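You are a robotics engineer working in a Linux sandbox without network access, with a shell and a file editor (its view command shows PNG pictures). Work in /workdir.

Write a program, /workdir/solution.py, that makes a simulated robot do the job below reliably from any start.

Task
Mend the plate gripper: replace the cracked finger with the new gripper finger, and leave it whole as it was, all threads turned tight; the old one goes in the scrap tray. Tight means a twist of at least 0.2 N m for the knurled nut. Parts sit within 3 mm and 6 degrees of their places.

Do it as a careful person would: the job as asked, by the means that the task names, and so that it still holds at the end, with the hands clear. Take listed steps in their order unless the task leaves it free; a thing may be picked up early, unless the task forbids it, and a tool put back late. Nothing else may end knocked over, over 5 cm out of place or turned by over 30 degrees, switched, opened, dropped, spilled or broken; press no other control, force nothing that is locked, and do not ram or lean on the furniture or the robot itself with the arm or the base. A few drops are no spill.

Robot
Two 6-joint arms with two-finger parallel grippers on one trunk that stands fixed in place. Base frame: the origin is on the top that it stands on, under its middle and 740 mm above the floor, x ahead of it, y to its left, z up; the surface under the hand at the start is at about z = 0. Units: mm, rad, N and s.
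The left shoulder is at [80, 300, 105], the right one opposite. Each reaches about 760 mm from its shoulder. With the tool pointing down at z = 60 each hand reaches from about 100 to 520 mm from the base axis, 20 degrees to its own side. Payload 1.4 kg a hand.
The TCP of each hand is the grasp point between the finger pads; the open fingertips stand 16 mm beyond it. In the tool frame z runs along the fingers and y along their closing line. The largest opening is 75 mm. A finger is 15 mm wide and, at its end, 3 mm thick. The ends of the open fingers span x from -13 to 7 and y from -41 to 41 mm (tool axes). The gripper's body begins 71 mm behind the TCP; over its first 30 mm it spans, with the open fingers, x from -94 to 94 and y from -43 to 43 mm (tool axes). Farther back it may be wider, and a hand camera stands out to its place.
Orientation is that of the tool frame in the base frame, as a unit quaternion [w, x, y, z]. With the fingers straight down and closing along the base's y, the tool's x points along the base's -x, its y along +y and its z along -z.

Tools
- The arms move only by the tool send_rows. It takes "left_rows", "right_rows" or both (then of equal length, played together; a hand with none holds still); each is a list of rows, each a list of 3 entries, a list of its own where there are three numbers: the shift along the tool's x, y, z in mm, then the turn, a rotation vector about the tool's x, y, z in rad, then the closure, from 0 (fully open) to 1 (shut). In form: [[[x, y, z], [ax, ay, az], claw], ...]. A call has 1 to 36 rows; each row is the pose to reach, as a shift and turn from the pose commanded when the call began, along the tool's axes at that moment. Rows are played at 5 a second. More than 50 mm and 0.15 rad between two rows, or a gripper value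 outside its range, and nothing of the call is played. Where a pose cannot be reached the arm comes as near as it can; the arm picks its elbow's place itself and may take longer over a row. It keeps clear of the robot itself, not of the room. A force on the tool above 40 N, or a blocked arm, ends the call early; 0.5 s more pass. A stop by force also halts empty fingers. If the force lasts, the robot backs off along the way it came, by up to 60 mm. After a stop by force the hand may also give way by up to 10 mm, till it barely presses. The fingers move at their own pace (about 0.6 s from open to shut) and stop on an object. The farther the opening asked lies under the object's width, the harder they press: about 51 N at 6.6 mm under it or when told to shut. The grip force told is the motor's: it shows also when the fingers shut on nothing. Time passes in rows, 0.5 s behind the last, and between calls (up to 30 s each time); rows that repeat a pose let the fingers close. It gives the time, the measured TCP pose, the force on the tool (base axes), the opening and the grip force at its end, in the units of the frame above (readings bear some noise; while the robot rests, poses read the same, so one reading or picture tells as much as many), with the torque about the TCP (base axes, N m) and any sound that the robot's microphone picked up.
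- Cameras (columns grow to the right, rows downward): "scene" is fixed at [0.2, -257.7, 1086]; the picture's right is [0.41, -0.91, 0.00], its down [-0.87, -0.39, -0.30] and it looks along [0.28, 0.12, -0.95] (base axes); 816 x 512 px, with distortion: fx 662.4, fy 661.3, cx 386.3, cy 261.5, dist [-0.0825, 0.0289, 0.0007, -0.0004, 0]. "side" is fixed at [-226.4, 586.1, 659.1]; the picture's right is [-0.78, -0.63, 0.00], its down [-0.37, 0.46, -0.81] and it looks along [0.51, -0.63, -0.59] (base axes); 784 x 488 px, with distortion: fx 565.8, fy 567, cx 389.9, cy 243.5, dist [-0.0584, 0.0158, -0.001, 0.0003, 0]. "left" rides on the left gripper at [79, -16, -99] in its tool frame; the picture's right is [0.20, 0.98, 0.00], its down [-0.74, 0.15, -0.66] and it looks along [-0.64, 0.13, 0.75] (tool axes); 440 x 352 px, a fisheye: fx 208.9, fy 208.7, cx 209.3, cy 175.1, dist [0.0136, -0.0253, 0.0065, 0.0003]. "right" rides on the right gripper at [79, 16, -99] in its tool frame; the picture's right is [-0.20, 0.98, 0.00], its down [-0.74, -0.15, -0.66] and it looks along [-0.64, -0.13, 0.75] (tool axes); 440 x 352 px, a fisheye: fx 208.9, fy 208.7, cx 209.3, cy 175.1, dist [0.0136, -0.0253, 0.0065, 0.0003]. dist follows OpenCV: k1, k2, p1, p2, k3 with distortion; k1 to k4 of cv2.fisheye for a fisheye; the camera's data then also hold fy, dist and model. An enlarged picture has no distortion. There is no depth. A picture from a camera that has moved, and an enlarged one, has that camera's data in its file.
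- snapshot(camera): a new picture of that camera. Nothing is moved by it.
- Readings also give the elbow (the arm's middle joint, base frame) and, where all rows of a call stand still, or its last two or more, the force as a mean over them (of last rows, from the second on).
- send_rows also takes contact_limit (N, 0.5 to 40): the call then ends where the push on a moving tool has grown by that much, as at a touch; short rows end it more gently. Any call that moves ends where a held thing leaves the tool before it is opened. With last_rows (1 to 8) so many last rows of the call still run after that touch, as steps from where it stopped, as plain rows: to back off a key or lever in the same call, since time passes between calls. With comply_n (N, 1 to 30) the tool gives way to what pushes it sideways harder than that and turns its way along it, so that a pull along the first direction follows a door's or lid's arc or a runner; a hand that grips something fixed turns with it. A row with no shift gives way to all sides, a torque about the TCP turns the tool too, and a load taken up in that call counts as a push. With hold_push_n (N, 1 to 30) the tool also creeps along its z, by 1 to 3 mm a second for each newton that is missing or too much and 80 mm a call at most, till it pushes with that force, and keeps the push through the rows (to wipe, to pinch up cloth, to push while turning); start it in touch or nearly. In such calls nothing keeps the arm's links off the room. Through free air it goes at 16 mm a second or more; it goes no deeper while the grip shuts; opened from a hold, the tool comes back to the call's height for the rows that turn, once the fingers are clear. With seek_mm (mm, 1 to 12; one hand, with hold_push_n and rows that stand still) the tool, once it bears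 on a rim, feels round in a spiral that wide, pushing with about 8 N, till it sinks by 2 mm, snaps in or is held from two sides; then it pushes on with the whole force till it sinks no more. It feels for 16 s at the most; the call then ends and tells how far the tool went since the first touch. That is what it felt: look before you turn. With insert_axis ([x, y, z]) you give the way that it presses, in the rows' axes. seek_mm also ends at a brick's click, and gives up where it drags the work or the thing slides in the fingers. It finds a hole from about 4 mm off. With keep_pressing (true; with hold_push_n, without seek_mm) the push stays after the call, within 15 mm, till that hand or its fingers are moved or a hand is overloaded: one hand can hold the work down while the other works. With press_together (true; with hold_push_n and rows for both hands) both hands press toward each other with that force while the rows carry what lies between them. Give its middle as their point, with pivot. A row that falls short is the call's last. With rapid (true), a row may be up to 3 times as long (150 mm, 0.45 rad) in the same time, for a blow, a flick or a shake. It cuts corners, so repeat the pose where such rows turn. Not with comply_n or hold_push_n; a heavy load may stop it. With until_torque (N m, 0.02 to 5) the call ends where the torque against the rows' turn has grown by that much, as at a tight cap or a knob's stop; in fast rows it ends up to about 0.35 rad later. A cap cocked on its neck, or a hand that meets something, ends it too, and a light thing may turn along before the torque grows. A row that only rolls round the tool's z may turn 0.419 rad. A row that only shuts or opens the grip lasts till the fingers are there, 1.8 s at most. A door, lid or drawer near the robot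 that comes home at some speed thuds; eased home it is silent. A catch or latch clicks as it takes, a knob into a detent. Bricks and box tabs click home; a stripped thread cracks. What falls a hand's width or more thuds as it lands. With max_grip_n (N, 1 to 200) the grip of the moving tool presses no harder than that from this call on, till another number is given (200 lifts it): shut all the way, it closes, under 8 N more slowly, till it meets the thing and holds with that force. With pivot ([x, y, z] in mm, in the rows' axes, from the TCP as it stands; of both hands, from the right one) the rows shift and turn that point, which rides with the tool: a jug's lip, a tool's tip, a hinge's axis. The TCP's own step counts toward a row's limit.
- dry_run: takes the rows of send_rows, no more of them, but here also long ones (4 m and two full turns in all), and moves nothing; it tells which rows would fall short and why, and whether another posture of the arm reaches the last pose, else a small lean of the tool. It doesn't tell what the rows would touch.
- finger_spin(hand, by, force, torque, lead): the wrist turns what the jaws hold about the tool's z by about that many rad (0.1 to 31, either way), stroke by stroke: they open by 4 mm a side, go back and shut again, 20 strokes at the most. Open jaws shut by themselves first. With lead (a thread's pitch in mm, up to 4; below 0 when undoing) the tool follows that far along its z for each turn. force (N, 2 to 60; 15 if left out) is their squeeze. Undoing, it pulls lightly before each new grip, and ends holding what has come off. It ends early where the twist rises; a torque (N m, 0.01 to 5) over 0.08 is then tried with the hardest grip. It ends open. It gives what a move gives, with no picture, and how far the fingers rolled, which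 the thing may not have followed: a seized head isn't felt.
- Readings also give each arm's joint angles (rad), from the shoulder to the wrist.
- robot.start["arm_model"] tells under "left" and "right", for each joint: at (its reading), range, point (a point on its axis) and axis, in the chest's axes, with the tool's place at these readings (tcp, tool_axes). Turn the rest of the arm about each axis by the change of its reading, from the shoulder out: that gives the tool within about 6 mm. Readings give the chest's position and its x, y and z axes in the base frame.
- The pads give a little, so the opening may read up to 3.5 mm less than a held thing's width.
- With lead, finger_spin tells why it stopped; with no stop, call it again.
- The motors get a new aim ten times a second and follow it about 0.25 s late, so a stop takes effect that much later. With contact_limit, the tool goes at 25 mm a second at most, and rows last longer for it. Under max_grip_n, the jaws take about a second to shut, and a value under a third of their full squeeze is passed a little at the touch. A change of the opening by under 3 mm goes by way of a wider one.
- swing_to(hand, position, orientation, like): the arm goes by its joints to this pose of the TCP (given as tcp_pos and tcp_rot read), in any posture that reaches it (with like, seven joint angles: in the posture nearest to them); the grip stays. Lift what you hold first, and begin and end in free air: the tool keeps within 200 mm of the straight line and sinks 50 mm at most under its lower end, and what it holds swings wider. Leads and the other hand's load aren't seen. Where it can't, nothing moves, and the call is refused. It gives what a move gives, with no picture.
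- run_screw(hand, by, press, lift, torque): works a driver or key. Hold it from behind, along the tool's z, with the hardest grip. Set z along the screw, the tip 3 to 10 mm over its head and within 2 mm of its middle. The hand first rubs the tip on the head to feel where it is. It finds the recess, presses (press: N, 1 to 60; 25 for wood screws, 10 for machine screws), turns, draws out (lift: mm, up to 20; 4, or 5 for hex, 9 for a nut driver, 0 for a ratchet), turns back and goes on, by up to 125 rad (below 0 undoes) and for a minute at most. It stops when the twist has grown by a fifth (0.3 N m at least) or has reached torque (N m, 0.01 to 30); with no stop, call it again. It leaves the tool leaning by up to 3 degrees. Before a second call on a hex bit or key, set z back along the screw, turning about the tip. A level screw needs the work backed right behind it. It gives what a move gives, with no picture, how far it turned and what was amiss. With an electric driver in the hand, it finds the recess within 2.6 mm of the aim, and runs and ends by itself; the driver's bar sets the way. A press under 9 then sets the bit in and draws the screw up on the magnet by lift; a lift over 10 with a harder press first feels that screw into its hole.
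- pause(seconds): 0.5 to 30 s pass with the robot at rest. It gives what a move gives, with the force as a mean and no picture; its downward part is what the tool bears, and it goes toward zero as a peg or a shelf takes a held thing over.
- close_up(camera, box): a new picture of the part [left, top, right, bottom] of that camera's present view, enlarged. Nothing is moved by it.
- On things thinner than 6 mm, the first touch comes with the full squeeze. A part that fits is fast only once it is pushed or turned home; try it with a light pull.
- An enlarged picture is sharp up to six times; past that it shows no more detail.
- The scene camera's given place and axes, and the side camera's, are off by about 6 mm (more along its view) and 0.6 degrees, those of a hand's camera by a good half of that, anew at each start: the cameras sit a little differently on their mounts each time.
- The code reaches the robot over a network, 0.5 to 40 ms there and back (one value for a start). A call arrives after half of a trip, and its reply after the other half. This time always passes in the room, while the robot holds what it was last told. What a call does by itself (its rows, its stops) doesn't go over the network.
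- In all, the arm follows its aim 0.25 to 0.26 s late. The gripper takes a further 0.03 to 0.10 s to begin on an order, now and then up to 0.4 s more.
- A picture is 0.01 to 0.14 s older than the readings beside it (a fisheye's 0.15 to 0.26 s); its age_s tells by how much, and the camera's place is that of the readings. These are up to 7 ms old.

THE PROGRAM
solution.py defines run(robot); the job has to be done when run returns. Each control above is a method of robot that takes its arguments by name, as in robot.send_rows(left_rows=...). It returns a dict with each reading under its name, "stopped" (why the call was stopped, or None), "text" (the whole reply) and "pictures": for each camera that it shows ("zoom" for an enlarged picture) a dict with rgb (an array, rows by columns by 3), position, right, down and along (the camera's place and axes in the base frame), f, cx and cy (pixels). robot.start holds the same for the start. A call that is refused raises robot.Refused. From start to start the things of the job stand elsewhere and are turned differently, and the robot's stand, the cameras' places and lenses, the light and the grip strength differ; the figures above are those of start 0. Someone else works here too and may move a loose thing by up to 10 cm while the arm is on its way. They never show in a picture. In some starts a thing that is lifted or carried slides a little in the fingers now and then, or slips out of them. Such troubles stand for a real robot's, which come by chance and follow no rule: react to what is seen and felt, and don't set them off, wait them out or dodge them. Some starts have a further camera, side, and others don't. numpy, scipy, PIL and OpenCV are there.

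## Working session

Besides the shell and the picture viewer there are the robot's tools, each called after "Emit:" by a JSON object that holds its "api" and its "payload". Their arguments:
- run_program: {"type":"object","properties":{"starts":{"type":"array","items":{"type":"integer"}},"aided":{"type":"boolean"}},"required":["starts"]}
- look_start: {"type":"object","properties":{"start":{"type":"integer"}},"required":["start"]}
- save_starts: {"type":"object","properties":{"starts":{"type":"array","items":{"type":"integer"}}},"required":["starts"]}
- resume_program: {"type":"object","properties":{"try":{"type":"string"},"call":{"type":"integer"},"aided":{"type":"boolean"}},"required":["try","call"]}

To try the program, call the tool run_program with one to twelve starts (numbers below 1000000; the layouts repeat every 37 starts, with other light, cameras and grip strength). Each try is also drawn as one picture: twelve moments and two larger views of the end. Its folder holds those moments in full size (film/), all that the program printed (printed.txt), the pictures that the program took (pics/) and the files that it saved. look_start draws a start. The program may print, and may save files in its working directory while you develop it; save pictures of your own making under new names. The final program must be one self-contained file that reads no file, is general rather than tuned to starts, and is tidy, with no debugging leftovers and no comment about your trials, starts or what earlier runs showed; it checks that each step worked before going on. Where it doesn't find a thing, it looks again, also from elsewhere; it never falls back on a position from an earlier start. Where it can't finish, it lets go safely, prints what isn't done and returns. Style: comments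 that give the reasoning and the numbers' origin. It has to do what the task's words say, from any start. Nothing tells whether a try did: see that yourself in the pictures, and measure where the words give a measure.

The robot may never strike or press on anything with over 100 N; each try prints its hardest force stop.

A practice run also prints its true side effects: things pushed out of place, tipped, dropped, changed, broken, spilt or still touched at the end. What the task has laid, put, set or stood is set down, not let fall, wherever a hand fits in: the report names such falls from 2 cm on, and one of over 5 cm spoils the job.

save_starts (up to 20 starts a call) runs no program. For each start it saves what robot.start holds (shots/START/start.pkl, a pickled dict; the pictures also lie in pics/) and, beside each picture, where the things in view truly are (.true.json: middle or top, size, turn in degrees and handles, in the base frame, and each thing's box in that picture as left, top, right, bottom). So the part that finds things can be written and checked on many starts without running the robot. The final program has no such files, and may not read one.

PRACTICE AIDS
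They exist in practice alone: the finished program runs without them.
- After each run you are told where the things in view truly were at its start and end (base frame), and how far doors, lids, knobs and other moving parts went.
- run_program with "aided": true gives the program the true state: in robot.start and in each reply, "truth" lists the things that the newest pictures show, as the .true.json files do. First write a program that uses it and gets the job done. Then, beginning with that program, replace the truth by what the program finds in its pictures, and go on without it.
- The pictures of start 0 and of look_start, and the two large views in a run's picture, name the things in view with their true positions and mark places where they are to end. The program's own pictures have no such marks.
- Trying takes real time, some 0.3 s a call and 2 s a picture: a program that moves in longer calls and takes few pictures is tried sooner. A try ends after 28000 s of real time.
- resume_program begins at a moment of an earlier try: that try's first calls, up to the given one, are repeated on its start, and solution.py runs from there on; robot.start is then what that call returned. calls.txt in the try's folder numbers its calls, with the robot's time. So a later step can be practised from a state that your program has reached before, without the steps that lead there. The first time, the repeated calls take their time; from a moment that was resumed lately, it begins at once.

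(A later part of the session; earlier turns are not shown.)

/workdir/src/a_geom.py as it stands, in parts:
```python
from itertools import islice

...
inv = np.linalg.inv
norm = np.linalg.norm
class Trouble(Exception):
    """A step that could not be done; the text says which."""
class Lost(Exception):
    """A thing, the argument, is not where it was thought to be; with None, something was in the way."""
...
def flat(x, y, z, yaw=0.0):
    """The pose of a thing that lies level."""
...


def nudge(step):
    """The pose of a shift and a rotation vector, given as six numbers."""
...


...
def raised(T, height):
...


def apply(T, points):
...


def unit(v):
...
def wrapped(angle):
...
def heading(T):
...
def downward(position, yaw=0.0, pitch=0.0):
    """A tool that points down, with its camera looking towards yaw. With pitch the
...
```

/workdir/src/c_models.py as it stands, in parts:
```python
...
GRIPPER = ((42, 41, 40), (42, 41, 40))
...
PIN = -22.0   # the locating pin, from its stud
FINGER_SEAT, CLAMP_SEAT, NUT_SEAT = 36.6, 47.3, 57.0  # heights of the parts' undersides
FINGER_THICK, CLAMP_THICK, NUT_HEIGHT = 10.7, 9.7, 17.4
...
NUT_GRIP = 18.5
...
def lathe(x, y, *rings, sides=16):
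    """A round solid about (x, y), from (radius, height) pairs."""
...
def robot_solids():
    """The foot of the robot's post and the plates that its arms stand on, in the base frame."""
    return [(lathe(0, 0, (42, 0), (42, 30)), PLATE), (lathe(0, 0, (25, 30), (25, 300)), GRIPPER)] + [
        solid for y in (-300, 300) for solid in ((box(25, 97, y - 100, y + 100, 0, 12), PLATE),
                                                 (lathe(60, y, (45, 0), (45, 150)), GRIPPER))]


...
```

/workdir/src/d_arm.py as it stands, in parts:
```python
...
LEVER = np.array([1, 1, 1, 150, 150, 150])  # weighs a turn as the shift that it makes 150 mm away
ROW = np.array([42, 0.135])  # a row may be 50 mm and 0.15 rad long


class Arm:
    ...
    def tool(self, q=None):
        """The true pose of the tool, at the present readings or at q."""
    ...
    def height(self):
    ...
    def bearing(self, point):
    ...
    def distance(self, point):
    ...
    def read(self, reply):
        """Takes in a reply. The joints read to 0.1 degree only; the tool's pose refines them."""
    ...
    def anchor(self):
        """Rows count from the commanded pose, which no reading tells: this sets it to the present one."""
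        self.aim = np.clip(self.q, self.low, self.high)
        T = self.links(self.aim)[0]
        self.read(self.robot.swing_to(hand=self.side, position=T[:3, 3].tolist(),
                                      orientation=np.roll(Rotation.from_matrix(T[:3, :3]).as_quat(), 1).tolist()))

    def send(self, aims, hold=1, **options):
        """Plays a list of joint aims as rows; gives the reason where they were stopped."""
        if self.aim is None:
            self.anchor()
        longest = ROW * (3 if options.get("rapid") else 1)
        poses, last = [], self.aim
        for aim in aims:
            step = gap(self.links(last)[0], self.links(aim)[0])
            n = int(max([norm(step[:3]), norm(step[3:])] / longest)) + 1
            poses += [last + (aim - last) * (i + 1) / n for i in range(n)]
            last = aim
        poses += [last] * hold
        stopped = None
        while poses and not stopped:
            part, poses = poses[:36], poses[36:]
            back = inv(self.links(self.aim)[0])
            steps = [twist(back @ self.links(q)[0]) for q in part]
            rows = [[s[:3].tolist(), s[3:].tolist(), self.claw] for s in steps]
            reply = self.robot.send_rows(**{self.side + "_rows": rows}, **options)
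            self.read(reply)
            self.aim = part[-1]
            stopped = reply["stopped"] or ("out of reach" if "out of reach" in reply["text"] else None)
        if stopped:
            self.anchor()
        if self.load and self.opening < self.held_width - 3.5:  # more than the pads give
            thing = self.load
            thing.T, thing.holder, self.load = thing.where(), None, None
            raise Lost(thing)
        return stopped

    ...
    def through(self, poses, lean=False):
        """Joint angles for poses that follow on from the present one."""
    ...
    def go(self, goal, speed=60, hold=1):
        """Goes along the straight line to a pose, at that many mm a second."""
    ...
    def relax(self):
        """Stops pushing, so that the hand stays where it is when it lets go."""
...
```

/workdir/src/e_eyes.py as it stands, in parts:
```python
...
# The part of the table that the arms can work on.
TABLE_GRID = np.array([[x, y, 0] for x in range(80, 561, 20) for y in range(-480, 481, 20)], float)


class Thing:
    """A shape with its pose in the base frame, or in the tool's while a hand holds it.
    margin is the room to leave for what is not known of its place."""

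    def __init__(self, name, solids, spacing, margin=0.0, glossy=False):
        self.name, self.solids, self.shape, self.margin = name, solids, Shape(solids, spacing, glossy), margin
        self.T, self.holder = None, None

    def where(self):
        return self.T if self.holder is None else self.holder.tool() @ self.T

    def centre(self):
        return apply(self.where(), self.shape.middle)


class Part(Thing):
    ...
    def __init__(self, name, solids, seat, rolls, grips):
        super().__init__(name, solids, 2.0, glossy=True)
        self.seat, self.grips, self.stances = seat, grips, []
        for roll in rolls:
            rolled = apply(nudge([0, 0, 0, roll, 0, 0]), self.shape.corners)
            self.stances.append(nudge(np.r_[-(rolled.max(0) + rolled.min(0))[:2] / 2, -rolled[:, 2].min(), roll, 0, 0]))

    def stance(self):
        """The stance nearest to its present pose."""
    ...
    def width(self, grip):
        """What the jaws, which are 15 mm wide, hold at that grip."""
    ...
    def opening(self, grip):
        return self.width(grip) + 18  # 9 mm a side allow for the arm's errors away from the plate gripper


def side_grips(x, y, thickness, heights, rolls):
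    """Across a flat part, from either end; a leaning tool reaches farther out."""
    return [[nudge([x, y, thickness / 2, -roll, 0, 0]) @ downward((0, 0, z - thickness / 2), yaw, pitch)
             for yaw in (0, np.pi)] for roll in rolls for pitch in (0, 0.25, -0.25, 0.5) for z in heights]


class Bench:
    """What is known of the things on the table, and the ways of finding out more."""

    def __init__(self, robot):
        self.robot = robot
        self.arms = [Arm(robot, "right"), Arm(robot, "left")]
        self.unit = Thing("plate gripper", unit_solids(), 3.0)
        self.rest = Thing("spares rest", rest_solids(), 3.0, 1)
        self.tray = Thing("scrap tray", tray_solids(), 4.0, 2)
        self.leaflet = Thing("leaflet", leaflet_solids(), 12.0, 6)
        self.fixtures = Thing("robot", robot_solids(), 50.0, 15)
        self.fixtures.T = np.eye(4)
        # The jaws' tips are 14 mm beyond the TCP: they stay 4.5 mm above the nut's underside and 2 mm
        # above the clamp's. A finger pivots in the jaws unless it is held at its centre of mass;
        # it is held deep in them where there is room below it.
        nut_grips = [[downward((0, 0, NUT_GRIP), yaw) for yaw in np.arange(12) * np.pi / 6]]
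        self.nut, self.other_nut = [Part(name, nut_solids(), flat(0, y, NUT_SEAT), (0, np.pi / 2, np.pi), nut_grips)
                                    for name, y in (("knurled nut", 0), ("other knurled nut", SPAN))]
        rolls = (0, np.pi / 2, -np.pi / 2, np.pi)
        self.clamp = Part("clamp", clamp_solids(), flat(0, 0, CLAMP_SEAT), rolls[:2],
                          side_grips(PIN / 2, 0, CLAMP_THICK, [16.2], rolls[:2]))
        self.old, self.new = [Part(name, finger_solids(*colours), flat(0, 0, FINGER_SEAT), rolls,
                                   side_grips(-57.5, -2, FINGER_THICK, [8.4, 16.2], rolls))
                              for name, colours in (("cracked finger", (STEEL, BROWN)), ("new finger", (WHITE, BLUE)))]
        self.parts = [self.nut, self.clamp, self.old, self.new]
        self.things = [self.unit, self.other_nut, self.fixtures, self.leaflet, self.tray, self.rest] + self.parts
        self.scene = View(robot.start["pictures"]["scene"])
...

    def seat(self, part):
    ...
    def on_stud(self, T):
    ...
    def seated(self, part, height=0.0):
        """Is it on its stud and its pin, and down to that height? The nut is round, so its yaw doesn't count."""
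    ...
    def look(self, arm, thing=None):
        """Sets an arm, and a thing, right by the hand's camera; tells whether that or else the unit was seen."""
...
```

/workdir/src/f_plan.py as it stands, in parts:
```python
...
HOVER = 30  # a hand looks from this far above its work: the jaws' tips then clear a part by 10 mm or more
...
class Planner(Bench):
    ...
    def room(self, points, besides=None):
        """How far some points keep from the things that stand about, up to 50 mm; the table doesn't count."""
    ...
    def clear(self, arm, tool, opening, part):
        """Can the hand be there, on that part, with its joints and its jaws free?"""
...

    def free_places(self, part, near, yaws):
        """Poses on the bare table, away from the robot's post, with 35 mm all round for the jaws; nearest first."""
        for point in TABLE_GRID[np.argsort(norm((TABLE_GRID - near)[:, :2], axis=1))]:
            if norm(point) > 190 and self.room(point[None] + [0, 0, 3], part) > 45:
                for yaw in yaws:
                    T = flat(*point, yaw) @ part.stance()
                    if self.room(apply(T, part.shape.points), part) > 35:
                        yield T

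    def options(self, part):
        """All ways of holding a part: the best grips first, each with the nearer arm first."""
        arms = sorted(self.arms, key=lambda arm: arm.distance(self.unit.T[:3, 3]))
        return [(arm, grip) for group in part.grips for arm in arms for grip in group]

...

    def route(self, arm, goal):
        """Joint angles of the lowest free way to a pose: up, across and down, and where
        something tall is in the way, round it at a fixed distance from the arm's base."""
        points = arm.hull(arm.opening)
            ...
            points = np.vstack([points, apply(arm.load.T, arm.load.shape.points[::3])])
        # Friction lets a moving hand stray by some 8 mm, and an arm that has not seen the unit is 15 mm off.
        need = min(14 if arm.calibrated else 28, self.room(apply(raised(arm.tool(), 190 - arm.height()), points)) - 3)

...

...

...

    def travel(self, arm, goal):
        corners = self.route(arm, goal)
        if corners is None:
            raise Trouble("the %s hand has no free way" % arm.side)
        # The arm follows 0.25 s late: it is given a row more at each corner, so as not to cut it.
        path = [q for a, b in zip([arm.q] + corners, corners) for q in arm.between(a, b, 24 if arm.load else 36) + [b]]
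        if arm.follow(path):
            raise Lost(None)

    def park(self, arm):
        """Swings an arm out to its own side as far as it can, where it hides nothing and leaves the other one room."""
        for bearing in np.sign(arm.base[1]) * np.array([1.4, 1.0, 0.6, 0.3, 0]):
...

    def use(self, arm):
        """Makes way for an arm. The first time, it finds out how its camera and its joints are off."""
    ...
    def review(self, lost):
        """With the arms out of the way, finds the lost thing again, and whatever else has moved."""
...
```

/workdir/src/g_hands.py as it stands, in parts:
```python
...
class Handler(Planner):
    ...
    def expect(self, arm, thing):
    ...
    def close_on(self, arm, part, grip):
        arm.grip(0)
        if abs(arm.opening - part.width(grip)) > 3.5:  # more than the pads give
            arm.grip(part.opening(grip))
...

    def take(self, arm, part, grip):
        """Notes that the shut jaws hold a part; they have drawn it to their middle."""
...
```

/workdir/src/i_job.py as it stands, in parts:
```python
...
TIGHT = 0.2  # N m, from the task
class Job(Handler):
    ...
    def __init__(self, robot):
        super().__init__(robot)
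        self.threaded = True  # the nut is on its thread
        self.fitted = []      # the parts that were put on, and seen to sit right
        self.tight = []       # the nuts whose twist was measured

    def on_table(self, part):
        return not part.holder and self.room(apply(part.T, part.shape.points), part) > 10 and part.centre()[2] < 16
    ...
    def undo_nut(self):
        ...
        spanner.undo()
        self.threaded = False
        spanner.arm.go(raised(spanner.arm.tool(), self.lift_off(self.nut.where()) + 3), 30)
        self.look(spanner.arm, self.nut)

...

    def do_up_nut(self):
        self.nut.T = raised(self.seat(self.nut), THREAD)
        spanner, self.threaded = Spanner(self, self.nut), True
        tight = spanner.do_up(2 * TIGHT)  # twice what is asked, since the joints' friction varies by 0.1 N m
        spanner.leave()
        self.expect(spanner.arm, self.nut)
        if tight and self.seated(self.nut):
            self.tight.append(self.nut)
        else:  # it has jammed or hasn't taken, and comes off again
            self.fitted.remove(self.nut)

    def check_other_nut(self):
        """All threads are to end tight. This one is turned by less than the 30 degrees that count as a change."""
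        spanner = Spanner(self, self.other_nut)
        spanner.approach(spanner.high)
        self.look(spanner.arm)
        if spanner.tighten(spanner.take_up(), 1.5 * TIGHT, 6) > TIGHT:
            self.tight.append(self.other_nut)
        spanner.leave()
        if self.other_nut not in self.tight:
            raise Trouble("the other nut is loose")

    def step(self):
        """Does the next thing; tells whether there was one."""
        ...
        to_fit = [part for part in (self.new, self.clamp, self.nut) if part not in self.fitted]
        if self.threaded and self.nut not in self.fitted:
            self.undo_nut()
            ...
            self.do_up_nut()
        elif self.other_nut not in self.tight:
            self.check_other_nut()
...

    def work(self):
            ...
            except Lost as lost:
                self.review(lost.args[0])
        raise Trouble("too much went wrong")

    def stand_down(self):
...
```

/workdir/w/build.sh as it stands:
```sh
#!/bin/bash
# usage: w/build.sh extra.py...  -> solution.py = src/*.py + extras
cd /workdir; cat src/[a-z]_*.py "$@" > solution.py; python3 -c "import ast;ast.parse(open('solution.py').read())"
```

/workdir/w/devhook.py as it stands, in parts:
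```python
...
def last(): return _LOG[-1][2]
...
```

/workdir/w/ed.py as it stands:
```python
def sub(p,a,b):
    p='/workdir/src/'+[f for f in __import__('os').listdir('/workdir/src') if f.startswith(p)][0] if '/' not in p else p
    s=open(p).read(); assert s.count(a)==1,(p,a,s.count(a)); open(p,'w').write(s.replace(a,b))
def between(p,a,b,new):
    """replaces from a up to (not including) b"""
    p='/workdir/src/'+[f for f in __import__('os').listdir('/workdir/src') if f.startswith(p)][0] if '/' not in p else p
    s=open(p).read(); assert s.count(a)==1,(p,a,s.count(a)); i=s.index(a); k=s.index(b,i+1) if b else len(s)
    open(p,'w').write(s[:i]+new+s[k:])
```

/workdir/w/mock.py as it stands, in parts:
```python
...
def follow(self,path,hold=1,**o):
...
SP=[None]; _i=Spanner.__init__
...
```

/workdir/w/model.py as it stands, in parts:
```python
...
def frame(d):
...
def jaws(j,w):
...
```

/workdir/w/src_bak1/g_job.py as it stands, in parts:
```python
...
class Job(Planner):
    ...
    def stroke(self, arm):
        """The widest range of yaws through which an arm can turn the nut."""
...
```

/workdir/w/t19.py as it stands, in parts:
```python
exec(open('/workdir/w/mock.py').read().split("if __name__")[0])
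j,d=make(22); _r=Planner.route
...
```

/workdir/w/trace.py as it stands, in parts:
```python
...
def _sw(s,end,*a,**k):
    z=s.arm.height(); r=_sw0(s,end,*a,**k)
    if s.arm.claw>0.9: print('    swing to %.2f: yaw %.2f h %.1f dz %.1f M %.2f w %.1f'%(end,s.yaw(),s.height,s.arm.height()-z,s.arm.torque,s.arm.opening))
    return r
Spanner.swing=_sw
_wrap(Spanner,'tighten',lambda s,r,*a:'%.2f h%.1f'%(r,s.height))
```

```bash
cd /workdir && cp -r src w/src_bak2 && cat > src/h_nut.py <<'EOF'


# ---------------------------------------------------------------- turning a nut

PITCH = 1.0      # of the thread
THREAD = 6.2     # how far above its seat the nut comes free
FIRMNESS = 0.65  # once it is seated, its twist grows by up to that many N m a rad


class Spanner:
    """A hand at work on a nut. It turns it in strokes about the stud, between the yaws low and high.
    The TCP lies off the wrist's axis, so all joints take part, and the camera keeps them centred."""

    def __init__(self, handler, nut):
        self.handler, self.nut, self.seat = handler, nut, handler.seat(nut)
        self.width = nut.width(downward((0, 0, NUT_GRIP)))
        self.opening = self.width + JAW_ROOM
        arms = sorted(handler.arms, key=lambda arm: arm.distance(self.seat[:3, 3]))
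        strokes = [(arm,) + self.widest_stroke(arm) for arm in arms]
        self.arm, self.low, self.high = max(strokes, key=lambda stroke: round(stroke[2] - stroke[1]))
        if self.high - self.low < 0.8:
            raise Trouble("no hand can turn the %s" % nut.name)
        self.strokes = int(2 * np.pi * (THREAD + 3) / PITCH / (self.high - self.low - 0.15))  # with three turns to spare

    def at(self, yaw, above=0.0):
        """The tool's pose on the nut, or so far above that."""
        return self.seat @ downward((0, 0, NUT_GRIP + self.nut.unscrewed + above), yaw)

    def widest_stroke(self, arm):
        runs = [[]]
        for yaw in arm.bearing(self.seat[:3, 3]) - heading(self.seat) + np.arange(-2, 2, 0.1):
            tools = [self.seat @ downward((0, 0, NUT_GRIP + height), yaw) for height in (0, 12)]
            if all(self.handler.clear(arm, tool, self.opening, self.nut) for tool in tools):
                runs[-1].append(yaw)
            else:
                runs.append([])
        run = max(runs, key=len) or [0]
        return run[0], run[-1]

    def yaw(self):
        middle = (self.low + self.high) / 2
        return middle + wrapped(heading(inv(self.seat) @ self.arm.tool()) - np.pi - middle)

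    def approach(self, *yaws):
        """Looks from above at each of the yaws, as the arm's errors differ there, and goes down at the last."""
        self.handler.use(self.arm)
        self.arm.grip(self.opening)
        for yaw in yaws:
            self.handler.travel(self.arm, self.at(yaw, HOVER - 5))
            if not (self.handler.look(self.arm) or self.handler.look(self.arm)):
                raise Trouble("the %s hand's camera has lost the plate gripper" % self.arm.side)
        self.handler.expect(self.arm, self.nut)
        self.arm.go(self.at(yaws[-1]), 40)
        self.handler.look(self.arm)

    def swing(self, end, above=0.0, pace=0.125):
        """Turns the hand to a yaw, by pace a row; gives how far it came."""
        start = self.yaw()
        yaws = np.linspace(start, end, int(abs(end - start) / pace) + 2)[1:]
        self.arm.follow(self.arm.through([self.at(yaw, above) for yaw in yaws]), rapid=pace > ROW[1])
        return self.yaw() - start

    def check_grip(self):
        if abs(self.arm.opening - self.width) > PAD_GIVE:  # the jaws have missed the nut or slipped off it
            self.leave()
            raise Lost(None)

    def close(self):
        self.arm.grip(0)
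        self.check_grip()

    def turn_nut(self, end, above, pace=0.125):
        turned = self.swing(end, above, pace)
        self.nut.unscrewed = np.clip(self.nut.unscrewed + PITCH * turned / (2 * np.pi), 0, THREAD)
        self.nut.T = raised(self.seat, self.nut.unscrewed)
        self.check_grip()

    def open(self):
        self.arm.relax()
        self.arm.grip(self.opening)

    def return_to(self, yaw, count):
        """Lets go and swings back for the next stroke, higher, since a fast hand strays and the clamp
        is close below. Every fourth time the camera checks the centring."""
        self.open()
        self.swing(yaw, 6, pace=0.3)
        if count % 4 == 3:
            self.handler.look(self.arm)
        self.arm.go(self.at(yaw), 40)

    def leave(self):
        self.open()
        self.arm.go(self.at(self.yaw(), HOVER))

    def undo(self):
        """Turns the nut off its thread, and ends holding it above the stud."""
        arm, nut = self.arm, self.nut
        self.approach(self.high, self.low)
        for count in range(self.strokes):
            self.close()
            before = arm.height()
            grip = downward((0, 0, before - NUT_SEAT - nut.unscrewed), self.low)
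            # Aimed 4 mm high, the hand pulls lightly: on its thread the nut rises by under 1.5 mm, off it by 4.
            self.turn_nut(self.high, 4, pace=0.2)
            if arm.height() - before > 3:
                self.turn_nut(self.high, 9)
                if arm.height() - before > 6:
                    nut.T, nut.unscrewed = arm.tool() @ inv(grip), THREAD
                    return self.handler.take(arm, nut, grip)
            self.return_to(self.low, count)
        raise Trouble("the nut doesn't come off")

    def tighten(self, twist, most):
        """One stroke of at most so many rad, till the nut resists with that twist; gives the twist that it came to.
        The twist is read at rest, between steps too short to pass 0.6 N m, where the jaws slip off."""
        # The open hand turns a little first, so that the joints' friction shows as it will in the stroke.
        self.swing(self.high - 0.15)
        friction, end = self.arm.torque, max(self.yaw() - most, self.low)
        self.close()
        felt = twist
        for _ in range(15):
            slack = 2 * np.pi * max(self.nut.unscrewed / PITCH - 1, 0)  # it can't seat before the last turn
            give = 0.1 * max(felt, 0)  # of the wrist
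            goal = self.yaw() - slack - 0.06 - (twist - felt) / FIRMNESS
            self.turn_nut(max(goal, end) - give, -4 if slack else 0)  # pressing lightly, so that the thread takes
            felt = friction - self.arm.torque
            if felt >= twist or goal <= end:
                break
        return felt

    def do_up(self, twist):
        """Turns the nut on till it resists with that twist, and does so again at a new grip."""
        self.approach(self.low, self.high)
        for count in range(self.strokes + 2):
            if self.tighten(twist, np.inf) >= twist and self.yaw() > self.high - 0.7:
                return True
            self.return_to(self.high, count)
        return False
EOF
cat > /tmp/e.py <<'EOF'
exec(open('/workdir/w/ed.py').read())
sub('d_','''ROW = np.array([42, 0.135])  # a row may be 50 mm and 0.15 rad long
''','''ROW = np.array([42, 0.135])  # a row may be 50 mm and 0.15 rad long
PAD_GIVE = 3.5  # the opening may read so much less than what is held
''')
sub('d_','''        self.read(self.robot.swing_to(hand=self.side, position=T[:3, 3].tolist(),
                                      orientation=np.roll(Rotation.from_matrix(T[:3, :3]).as_quat(), 1).tolist()))
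''','''        with suppress(self.robot.Refused):  # close to the robot's body; the stop there has set it nearly so
            self.read(self.robot.swing_to(hand=self.side, position=T[:3, 3].tolist(),
                                          orientation=np.roll(Rotation.from_matrix(T[:3, :3]).as_quat(), 1).tolist()))
''')
sub('d_','self.held_width - 3.5:  # more than the pads give','self.held_width - PAD_GIVE:')
sub('a_','from itertools import islice','from contextlib import suppress\nfrom itertools import islice')
sub('g_',"> 3.5:  # more than the pads give","> PAD_GIVE:")
sub('e_','''        return self.width(grip) + 18  # 9 mm a side allow for the arm's errors away from the plate gripper
''','''        return self.width(grip) + JAW_ROOM
''')
sub('e_','''class Thing:''','''JAW_ROOM = 18  # 9 mm a side allow for the arm's errors away from the plate gripper


class Thing:''')
sub('e_','''range(-480, 481, 20)], float)


JAW''','''range(-480, 481, 20)], float)
JAW''')
sub('e_','''        self.seat, self.grips, self.stances = seat, grips, []
''','''        self.seat, self.grips, self.stances = seat, grips, []
        self.unscrewed = 0.0  # of a nut: how far above its seat it is, by the count of its turns
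''')
between('e_','def side_grips','class Bench','''LEANS = (0, 0.25, -0.25, 0.5, -0.5)  # a leaning tool reaches farther out, and nearer to the arm's base


def side_grips(x, y, thickness, heights, rolls, yaws=(0, np.pi)):
    """Across a flat part that lies with any of the rolls."""
    return [[nudge([x, y, thickness / 2, -roll, 0, 0]) @ downward((0, 0, z - thickness / 2), yaw, pitch)
             for yaw in yaws] for roll in rolls for pitch in LEANS for z in heights]


''')
sub('e_','''nut_grips = [[downward((0, 0, NUT_GRIP), yaw) for yaw in np.arange(12) * np.pi / 6]]''',
'''nut_grips = side_grips(0, 0, 2 * 11, [NUT_GRIP], [0], np.arange(12) * np.pi / 6)''')
sub('e_','''side_grips(PIN / 2, 0, CLAMP_THICK, [16.2], rolls[:2]))''','''[group for yaws in ((0, np.pi), (np.pi / 2, -np.pi / 2))
                           for group in side_grips(PIN / 2, 0, CLAMP_THICK, [16.2], rolls[:2], yaws)])''')
sub('e_','robot_solids(), 50.0, 15)','robot_solids(), 50.0, 10)')
sub('c_','''(lathe(60, y, (45, 0), (45, 150)), GRIPPER))]''','''(lathe(60, y, (68, 0), (68, 155)), GRIPPER))]''')
sub('c_','''    """The foot of the robot's post and the plates that its arms stand on, in the base frame."""''',
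'''    """The robot's post, the plates that its arms stand on, and the room round their bases that the
    arms themselves keep out of; in the base frame."""''')
between('f_','    def free_places','    def options','''    def free_places(self, part, near, yaws):
        """Poses on the bare table, with 35 mm all round for the jaws. Those near a point come first, unless
        they are within 250 mm of an arm's base or of the post, or over 390 mm out: a hand is cramped there."""
        reach = np.min([norm(TABLE_GRID - arm.base, axis=1) for arm in self.arms], axis=0)
        cramped = np.max([0 * reach, 250 - reach, 250 - norm(TABLE_GRID, axis=1), reach - 390], axis=0)
        for point in TABLE_GRID[np.argsort(norm((TABLE_GRID - near)[:, :2], axis=1) + 10 * cramped)]:
            if self.room(point[None] + [0, 0, 3], part) > 45:
                for yaw in yaws:
                    T = flat(*point, yaw) @ part.stance()
                    if self.room(apply(T, part.shape.points), part) > 35:
                        yield T

''')
sub('f_','''    def route(self, arm, goal):
        """Joint angles of the lowest free way to a pose: up, across and down, and where
        something tall is in the way, round it at a fixed distance from the arm's base."""''','''    def route(self, arm, goal, need=14):
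        """Joint angles of the lowest free way to a pose: up, across and down, and where something tall is in
        the way, round it at a fixed distance from the arm's base. Friction lets a fast hand stray by some
        8 mm, for which it needs room; twice as much if the arm has not seen the unit yet."""''')
sub('f_','''        # Friction lets a moving hand stray by some 8 mm, and an arm that has not seen the unit is 15 mm off.
        need = min(14 if arm.calibrated else 28, self.room''','''        need = min(need * (2 - arm.calibrated), self.room''')
between('f_','    def travel','    def park','''    def travel(self, arm, goal):
        corners, step = self.route(arm, goal), 24 if arm.load else 36
        if corners is None:  # a narrow way is taken slowly
            corners, step = self.route(arm, goal, 3), 12
        if corners is None:
            raise Trouble("the %s hand has no free way" % arm.side)
        # The arm follows 0.25 s late: it is given a row more at each corner, so as not to cut it.
        if arm.follow([q for a, b in zip([arm.q] + corners, corners) for q in arm.between(a, b, step) + [b]]):
            raise Lost(None)

''')
sub('i_','''        self.threaded = True  # the nut is on its thread
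        self.fitted = []      # the parts that were put on, and seen to sit right
        self.tight = []       # the nuts whose twist was measured
''','''        self.fitted = []  # the parts that were put on, and seen to sit right
        self.tight = []   # the nuts whose twist was measured
''')
sub('i_','''        self.threaded = False
''','')
between('i_','    def do_up_nut','    def step','''    def do_up_nut(self):
        spanner = Spanner(self, self.nut)
        tight = spanner.do_up(TIGHT + 0.18)  # the joints' friction varies by 0.1 N m
        spanner.leave()
        self.expect(spanner.arm, self.nut)
        if tight and self.seated(self.nut):
            self.tight.append(self.nut)
        else:  # it has jammed or hasn't taken, and comes off again
            self.fitted.remove(self.nut)

    def check_other_nut(self):
        """All threads are to end tight. This one is turned by less than the 30 degrees that count as a change."""
        spanner = Spanner(self, self.other_nut)
        spanner.approach(spanner.high)
        self.tried_other = True
        if spanner.tighten(TIGHT + 0.15, 0.4) > TIGHT:
            self.tight.append(self.other_nut)
        spanner.leave()

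''')
sub('i_','''        self.tight = []   # the nuts whose twist was measured
''','''        self.tight = []   # the nuts whose twist was measured
        self.tried_other = False
''')
sub('i_','''        if self.threaded and self.nut not in self.fitted:''','''        if self.nut in to_fit and not self.nut.holder and self.on_stud(self.nut.T):''')
sub('i_','''        elif self.other_nut not in self.tight:''','''        elif not self.tried_other:''')
sub('i_','''                self.review(lost.args[0])
''','''                self.review(lost.args[0])
                self.fitted = [part for part in self.fitted if self.on_stud(part.T)]
''')
sub('/workdir/w/trace.py',"s.yaw(),s.height,","s.yaw(),s.nut.unscrewed,")
sub('/workdir/w/trace.py',"(r,s.height))","(r,s.nut.unscrewed))\n_wrap(Job,'undone',lambda s,r:([a.error[6:].round(3) for a in s.arms],s.unit.T[:3,3].round(1),round(np.degrees(heading(s.unit.T)),1)))")
EOF
python3 /tmp/e.py; cat w/mock.py; cat w/off.py
```

```text
# kinematic mock: planning only
exec(open('/workdir/w/off.py').read())
import time
def truths(s):
    d={}
    for c in ('scene','side','left','right'):
        try: L=json.load(open(f'/workdir/shots/{s}/pics/000_{c}.true.json'))['things']
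        except FileNotFoundError: continue
        for x in L:
            if 'centre' not in x: continue
            T=flat(*x['centre'][:2],0,np.radians(x['yaw']+90)); n=x['name']
            if n=='gripper finger':
                if x['centre'][2]>30: continue
                n='new finger'; T=T@flat(61.5,0,17)
            if n=='cracked finger': n='plate gripper'; T=T@flat(61,0,0)
            d[n]=T
    return d
LOG=[]
def follow(self,path,hold=1,**o):
    self.q=np.array(path[-1]); self.way=np.zeros(6)
    if o.get('until_torque') and SP[0].height<0.6: return 'stop'
def grip(self,o): self.opening=max(o,18 if o==0 else 0); self.claw=1-o/75
Arm.follow=follow; Arm.grip=grip; Arm.relax=lambda s:None; Arm.settle=lambda *a:None
Bench.look=lambda s,a,t=None:True; Bench.calibrate_eye=lambda s,a:True; Bench.picture=lambda s,c:None
Handler.close_on=lambda s,a,p,g:setattr(a,'opening',p.width(g))
SP=[None]; _i=Spanner.__init__
def _init(s,h,n): _i(s,h,n); SP[0]=s; LOG.append('%s:%s%.1f'%(n.name[:3],s.arm.side[0],s.high-s.low))
Spanner.__init__=_init
Spanner.tighten=lambda s,f,t,m:t+.01
def undo(s):
    s.approach(s.high,s.low); s.height=6.2; s.arm.opening=25.8; s.swing(s.high,9); g=downward((0,0,NUT_GRIP),s.low); s.nut.T=s.arm.tool()@inv(g); s.handler.take(s.arm,s.nut,g)
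Spanner.undo=undo
_p=Planner.plan
def plan(s,part,*a):
    r=_p(s,part,*a); g=r[1]; LOG.append('%s>%s%s%s%s'%(part.name[:3],r[0].side[0],'' if r[3] else '(relay)','' if tilt(g)<.05 else 'p%.1f'%tilt(g),'s' if 'fin' in part.name and g[2,3]>12 else '')); return r
Planner.plan=plan
def make(s,shift=None):
    class R: start=shot(s)
    j=Job(R()); d=truths(s)
    def setter(*ts):
        def f():
            for t in ts: t.T=d.get(t.name)
            return True
        return f
    j.find_unit=setter(j.unit); j.find_leaflet=setter(j.leaflet); j.find_tray=setter(j.tray); j.find_spare=setter(j.rest,j.new)
    return j,d
if __name__=='__main__':
  for s in map(int,sys.argv[1:]):
    LOG.clear(); j,d=make(s); t=time.time(); e='ok'
    try: j.work(); j.stand_down()
    except Trouble as x: e='TROUBLE '+str(x)
    except Exception as x: e='EXC '+repr(x)
    print(s,e,'%.0fs'%(time.time()-t),[round(a.bearing(a.tool()[:3,3]),1).item() for a in j.arms],' '.join(LOG),'' if len(d)>=7 else sorted(d),flush=True)
import glob,pickle,sys,json
sys.path.insert(0,'/workdir/w')
for f in sorted(glob.glob('/workdir/src/[a-z]_*.py')): exec(open(f).read())
np.set_printoptions(linewidth=200,suppress=True,precision=2)
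from mont import mont
def log(run): return pickle.load(open(f'/workdir/runs/{run}/log.pkl','rb'))
def view_of(L,i): return View(list(L[i][2]['pictures'].values())[0])
def draw(view,pts,scale=2,im=None,col=(0,255,0),r=12):
    if im is None: im=cv2.resize(view.rgb[...,::-1],None,fx=scale,fy=scale,interpolation=cv2.INTER_CUBIC)
    for p in view.pixels(pts):
        if abs(p).max()<5000: cv2.circle(im,tuple(np.round(((p+.5)*scale-.5)*16).astype(int)),r,col,-1,cv2.LINE_AA,4)
    return im
def overlay(fit,scale=2):
    ims=[];k=0
    for o in fit.outlines:
        P=apply(fit.T,o.points); g=fit.good[k:k+len(P)]; k+=len(P)
        ims.append(draw(o.view,P[~g],scale,draw(o.view,P[g],scale),(255,0,255)))
    return ims
def shot(s):
    st=pickle.load(open(f'/workdir/shots/{s}/start.pkl','rb'))
    return st
```

```bash
cd /workdir && cat > /tmp/e.py <<'EOF'
exec(open('/workdir/w/ed.py').read())
sub('e_','side_grips(0, 0, 2 * 11, [NUT_GRIP]','side_grips(0, 0, NUT_HEIGHT, [NUT_GRIP]')
between('h_','''        self.approach(self.low, self.high)
        for count in range(self.strokes + 2):''',None,'''        self.approach(self.low, self.high)
        felt = 0.0
        for count in range(self.strokes + 2):
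            before, felt = felt, self.tighten(twist, np.inf)
            if min(before, felt) >= twist:
                return True
            self.return_to(self.high, count)
        return False
''')
m='/workdir/w/mock.py'
sub(m,"    if o.get('until_torque') and SP[0].height<0.6: return 'stop'\n","")
sub(m,"Spanner.tighten=lambda s,f,t,m:t+.01","""def _t(s,t,m): s.swing(s.low); s.nut.unscrewed=0; s.nut.T=s.seat; return t+.01
Spanner.tighten=_t""")
sub(m,"s.height=6.2","s.nut.unscrewed=6.2")
EOF
python3 /tmp/e.py; nproc; time (seq 0 36 | grep -vx 7 | xargs -P 4 -n 3 python3 w/mock.py | sort -n)
```

```text
2
0 ok 27s [-1.4, 1.4] knu:r3.8 knu>r cla>r cra>l new>r cla>r knu>r knu:r3.8 oth:l2.7 
1 ok 25s [-1.4, 1.4] knu:r3.9 knu>r cla>r cra>rp0.3 new>r cla>r knu>r knu:r3.9 oth:r3.8 
2 ok 27s [-1.4, 1.4] knu:r3.8 knu>r cla>r cra>l new>r cla>r knu>r knu:r3.8 oth:l2.8 
3 ok 121s [-1.4, -0.0] knu:l3.0 knu>l cla>lp0.3 cra>lp0.3 new>lp0.5 cla>r(relay) cla>l knu>l knu:l3.0 oth:l2.7 
4 ok 22s [-1.4, 1.4] knu:r3.9 knu>r cla>r cra>r new>r cla>r knu>r knu:r3.9 oth:r3.8 
5 ok 28s [-1.4, 1.4] knu:r3.8 knu>r cla>r cra>l new>r cla>r knu>r knu:r3.8 oth:l2.7 
6 ok 24s [-1.4, 1.4] knu:r3.9 knu>r cla>r cra>lp0.3 new>r cla>r knu>r knu:r3.9 oth:r3.8 
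8 ok 24s [-1.4, 1.4] knu:r3.9 knu>r cla>r cra>rp0.3 new>r cla>r knu>r knu:r3.9 oth:r3.8 
9 ok 24s [-1.4, 1.4] knu:r3.9 knu>r cla>r cra>rp0.3 new>r cla>r knu>r knu:r3.9 oth:r3.8 
10 ok 25s [-1.4, 1.4] knu:r3.9 knu>r cla>r cra>lp0.3 new>r cla>r knu>r knu:r3.9 oth:r3.8 
11 ok 32s [-1.4, 1.4] knu:r3.8 knu>r cla>r cra>l new>r cla>r knu>r knu:r3.8 oth:l2.7 
12 ok 24s [-1.4, 1.4] knu:r3.9 knu>r cla>r cra>r new>r cla>r knu>r knu:r3.9 oth:r3.8 
13 ok 29s [-1.4, 1.4] knu:r3.8 knu>r cla>r cra>l new>r cla>r knu>r knu:r3.8 oth:l2.8 
14 ok 22s [-1.4, 1.4] knu:r3.9 knu>r cla>r cra>rp0.3 new>r cla>r knu>r knu:r3.9 oth:r3.8 
15 ok 27s [-1.4, 1.4] knu:r3.8 knu>r cla>r cra>l new>r cla>r knu>r knu:r3.8 oth:l2.8 
16 ok 31s [-1.4, 1.4] knu:r3.9 knu>r cla>r cra>l new>r cla>r knu>r knu:r3.9 oth:l2.6 
17 ok 23s [-1.4, 1.4] knu:r3.9 knu>r cla>r cra>lp0.3 new>r cla>r knu>r knu:r3.9 oth:r3.8 
18 ok 23s [-1.4, 1.4] knu:r3.9 knu>r cla>r cra>rp0.3 new>r cla>r knu>r knu:r3.9 oth:r3.8 
19 ok 29s [-1.4, 1.4] knu:r3.8 knu>r cla>r cra>l new>r cla>r knu>r knu:r3.8 oth:l2.7 
20 ok 22s [-1.4, 1.4] knu:r3.9 knu>r cla>r cra>lp0.3 new>r cla>r knu>r knu:r3.9 oth:r3.8 
21 ok 24s [-1.4, 1.4] knu:r3.9 knu>r cla>r cra>rp0.3 new>r cla>r knu>r knu:r3.9 oth:r3.9 
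22 ok 28s [-1.4, 1.4] knu:r3.9 knu>r cla>r cra>l new>r cla>r knu>r knu:r3.9 oth:r3.8 
23 ok 27s [-1.4, 1.4] knu:r3.9 knu>r cla>r cra>l new>r cla>r knu>r knu:r3.9 oth:l2.6 
24 ok 31s [-1.4, 1.4] knu:r3.9 knu>r cla>r cra>l new>r cla>r knu>r knu:r3.9 oth:l2.6 
25 ok 24s [-1.4, 1.4] knu:r3.9 knu>r cla>r cra>r new>r cla>r knu>r knu:r3.9 oth:r3.8 
26 ok 23s [-1.4, 1.4] knu:r3.9 knu>r cla>r cra>lp0.3 new>r cla>r knu>r knu:r3.9 oth:r3.8 
27 ok 27s [-1.4, 1.4] knu:r3.8 knu>r cla>r cra>l new>r cla>r knu>r knu:r3.8 oth:l2.8 
28 ok 34s [-1.4, 1.4] knu:r3.8 knu>r cla>l cra>l new>l cla>l knu>l knu:r3.8 oth:l2.7 
29 ok 24s [-1.4, 1.4] knu:r3.9 knu>r cla>r cra>lp0.3 new>r cla>r knu>r knu:r3.9 oth:r3.8 
30 ok 26s [-1.4, 1.4] knu:r3.8 knu>r cla>r cra>l new>r cla>r knu>r knu:r3.8 oth:l2.7 
31 ok 25s [-1.4, 1.4] knu:r3.8 knu>r cla>r cra>l new>r cla>r knu>r knu:r3.8 oth:l2.8 
32 ok 26s [-1.4, 1.4] knu:r3.8 knu>r cla>r cra>l new>r cla>r knu>r knu:r3.8 oth:l2.7 
33 ok 23s [-1.4, 1.4] knu:r3.8 knu>r cla>r cra>l new>r cla>r knu>r knu:r3.8 oth:l2.7 
34 ok 16s [-1.4, 1.4] knu:r3.9 knu>r cla>r cra>l new>r cla>r knu>r knu:r3.9 oth:l2.6 
35 ok 13s [-1.4, 1.4] knu:r3.8 knu>r cla>r cra>l new>r cla>r knu>r knu:r3.8 oth:l2.7 
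36 ok 11s [-1.4, 1.4] knu:r3.9 knu>r cla>r cra>l new>r cla>r knu>r knu:r3.9 oth:r3.8 
real	4m41.840s
user	8m47.402s
sys	0m1.333s
```

```bash
cd /workdir && w/build.sh w/devhook.py w/trace.py
```

```text
(no output)
```

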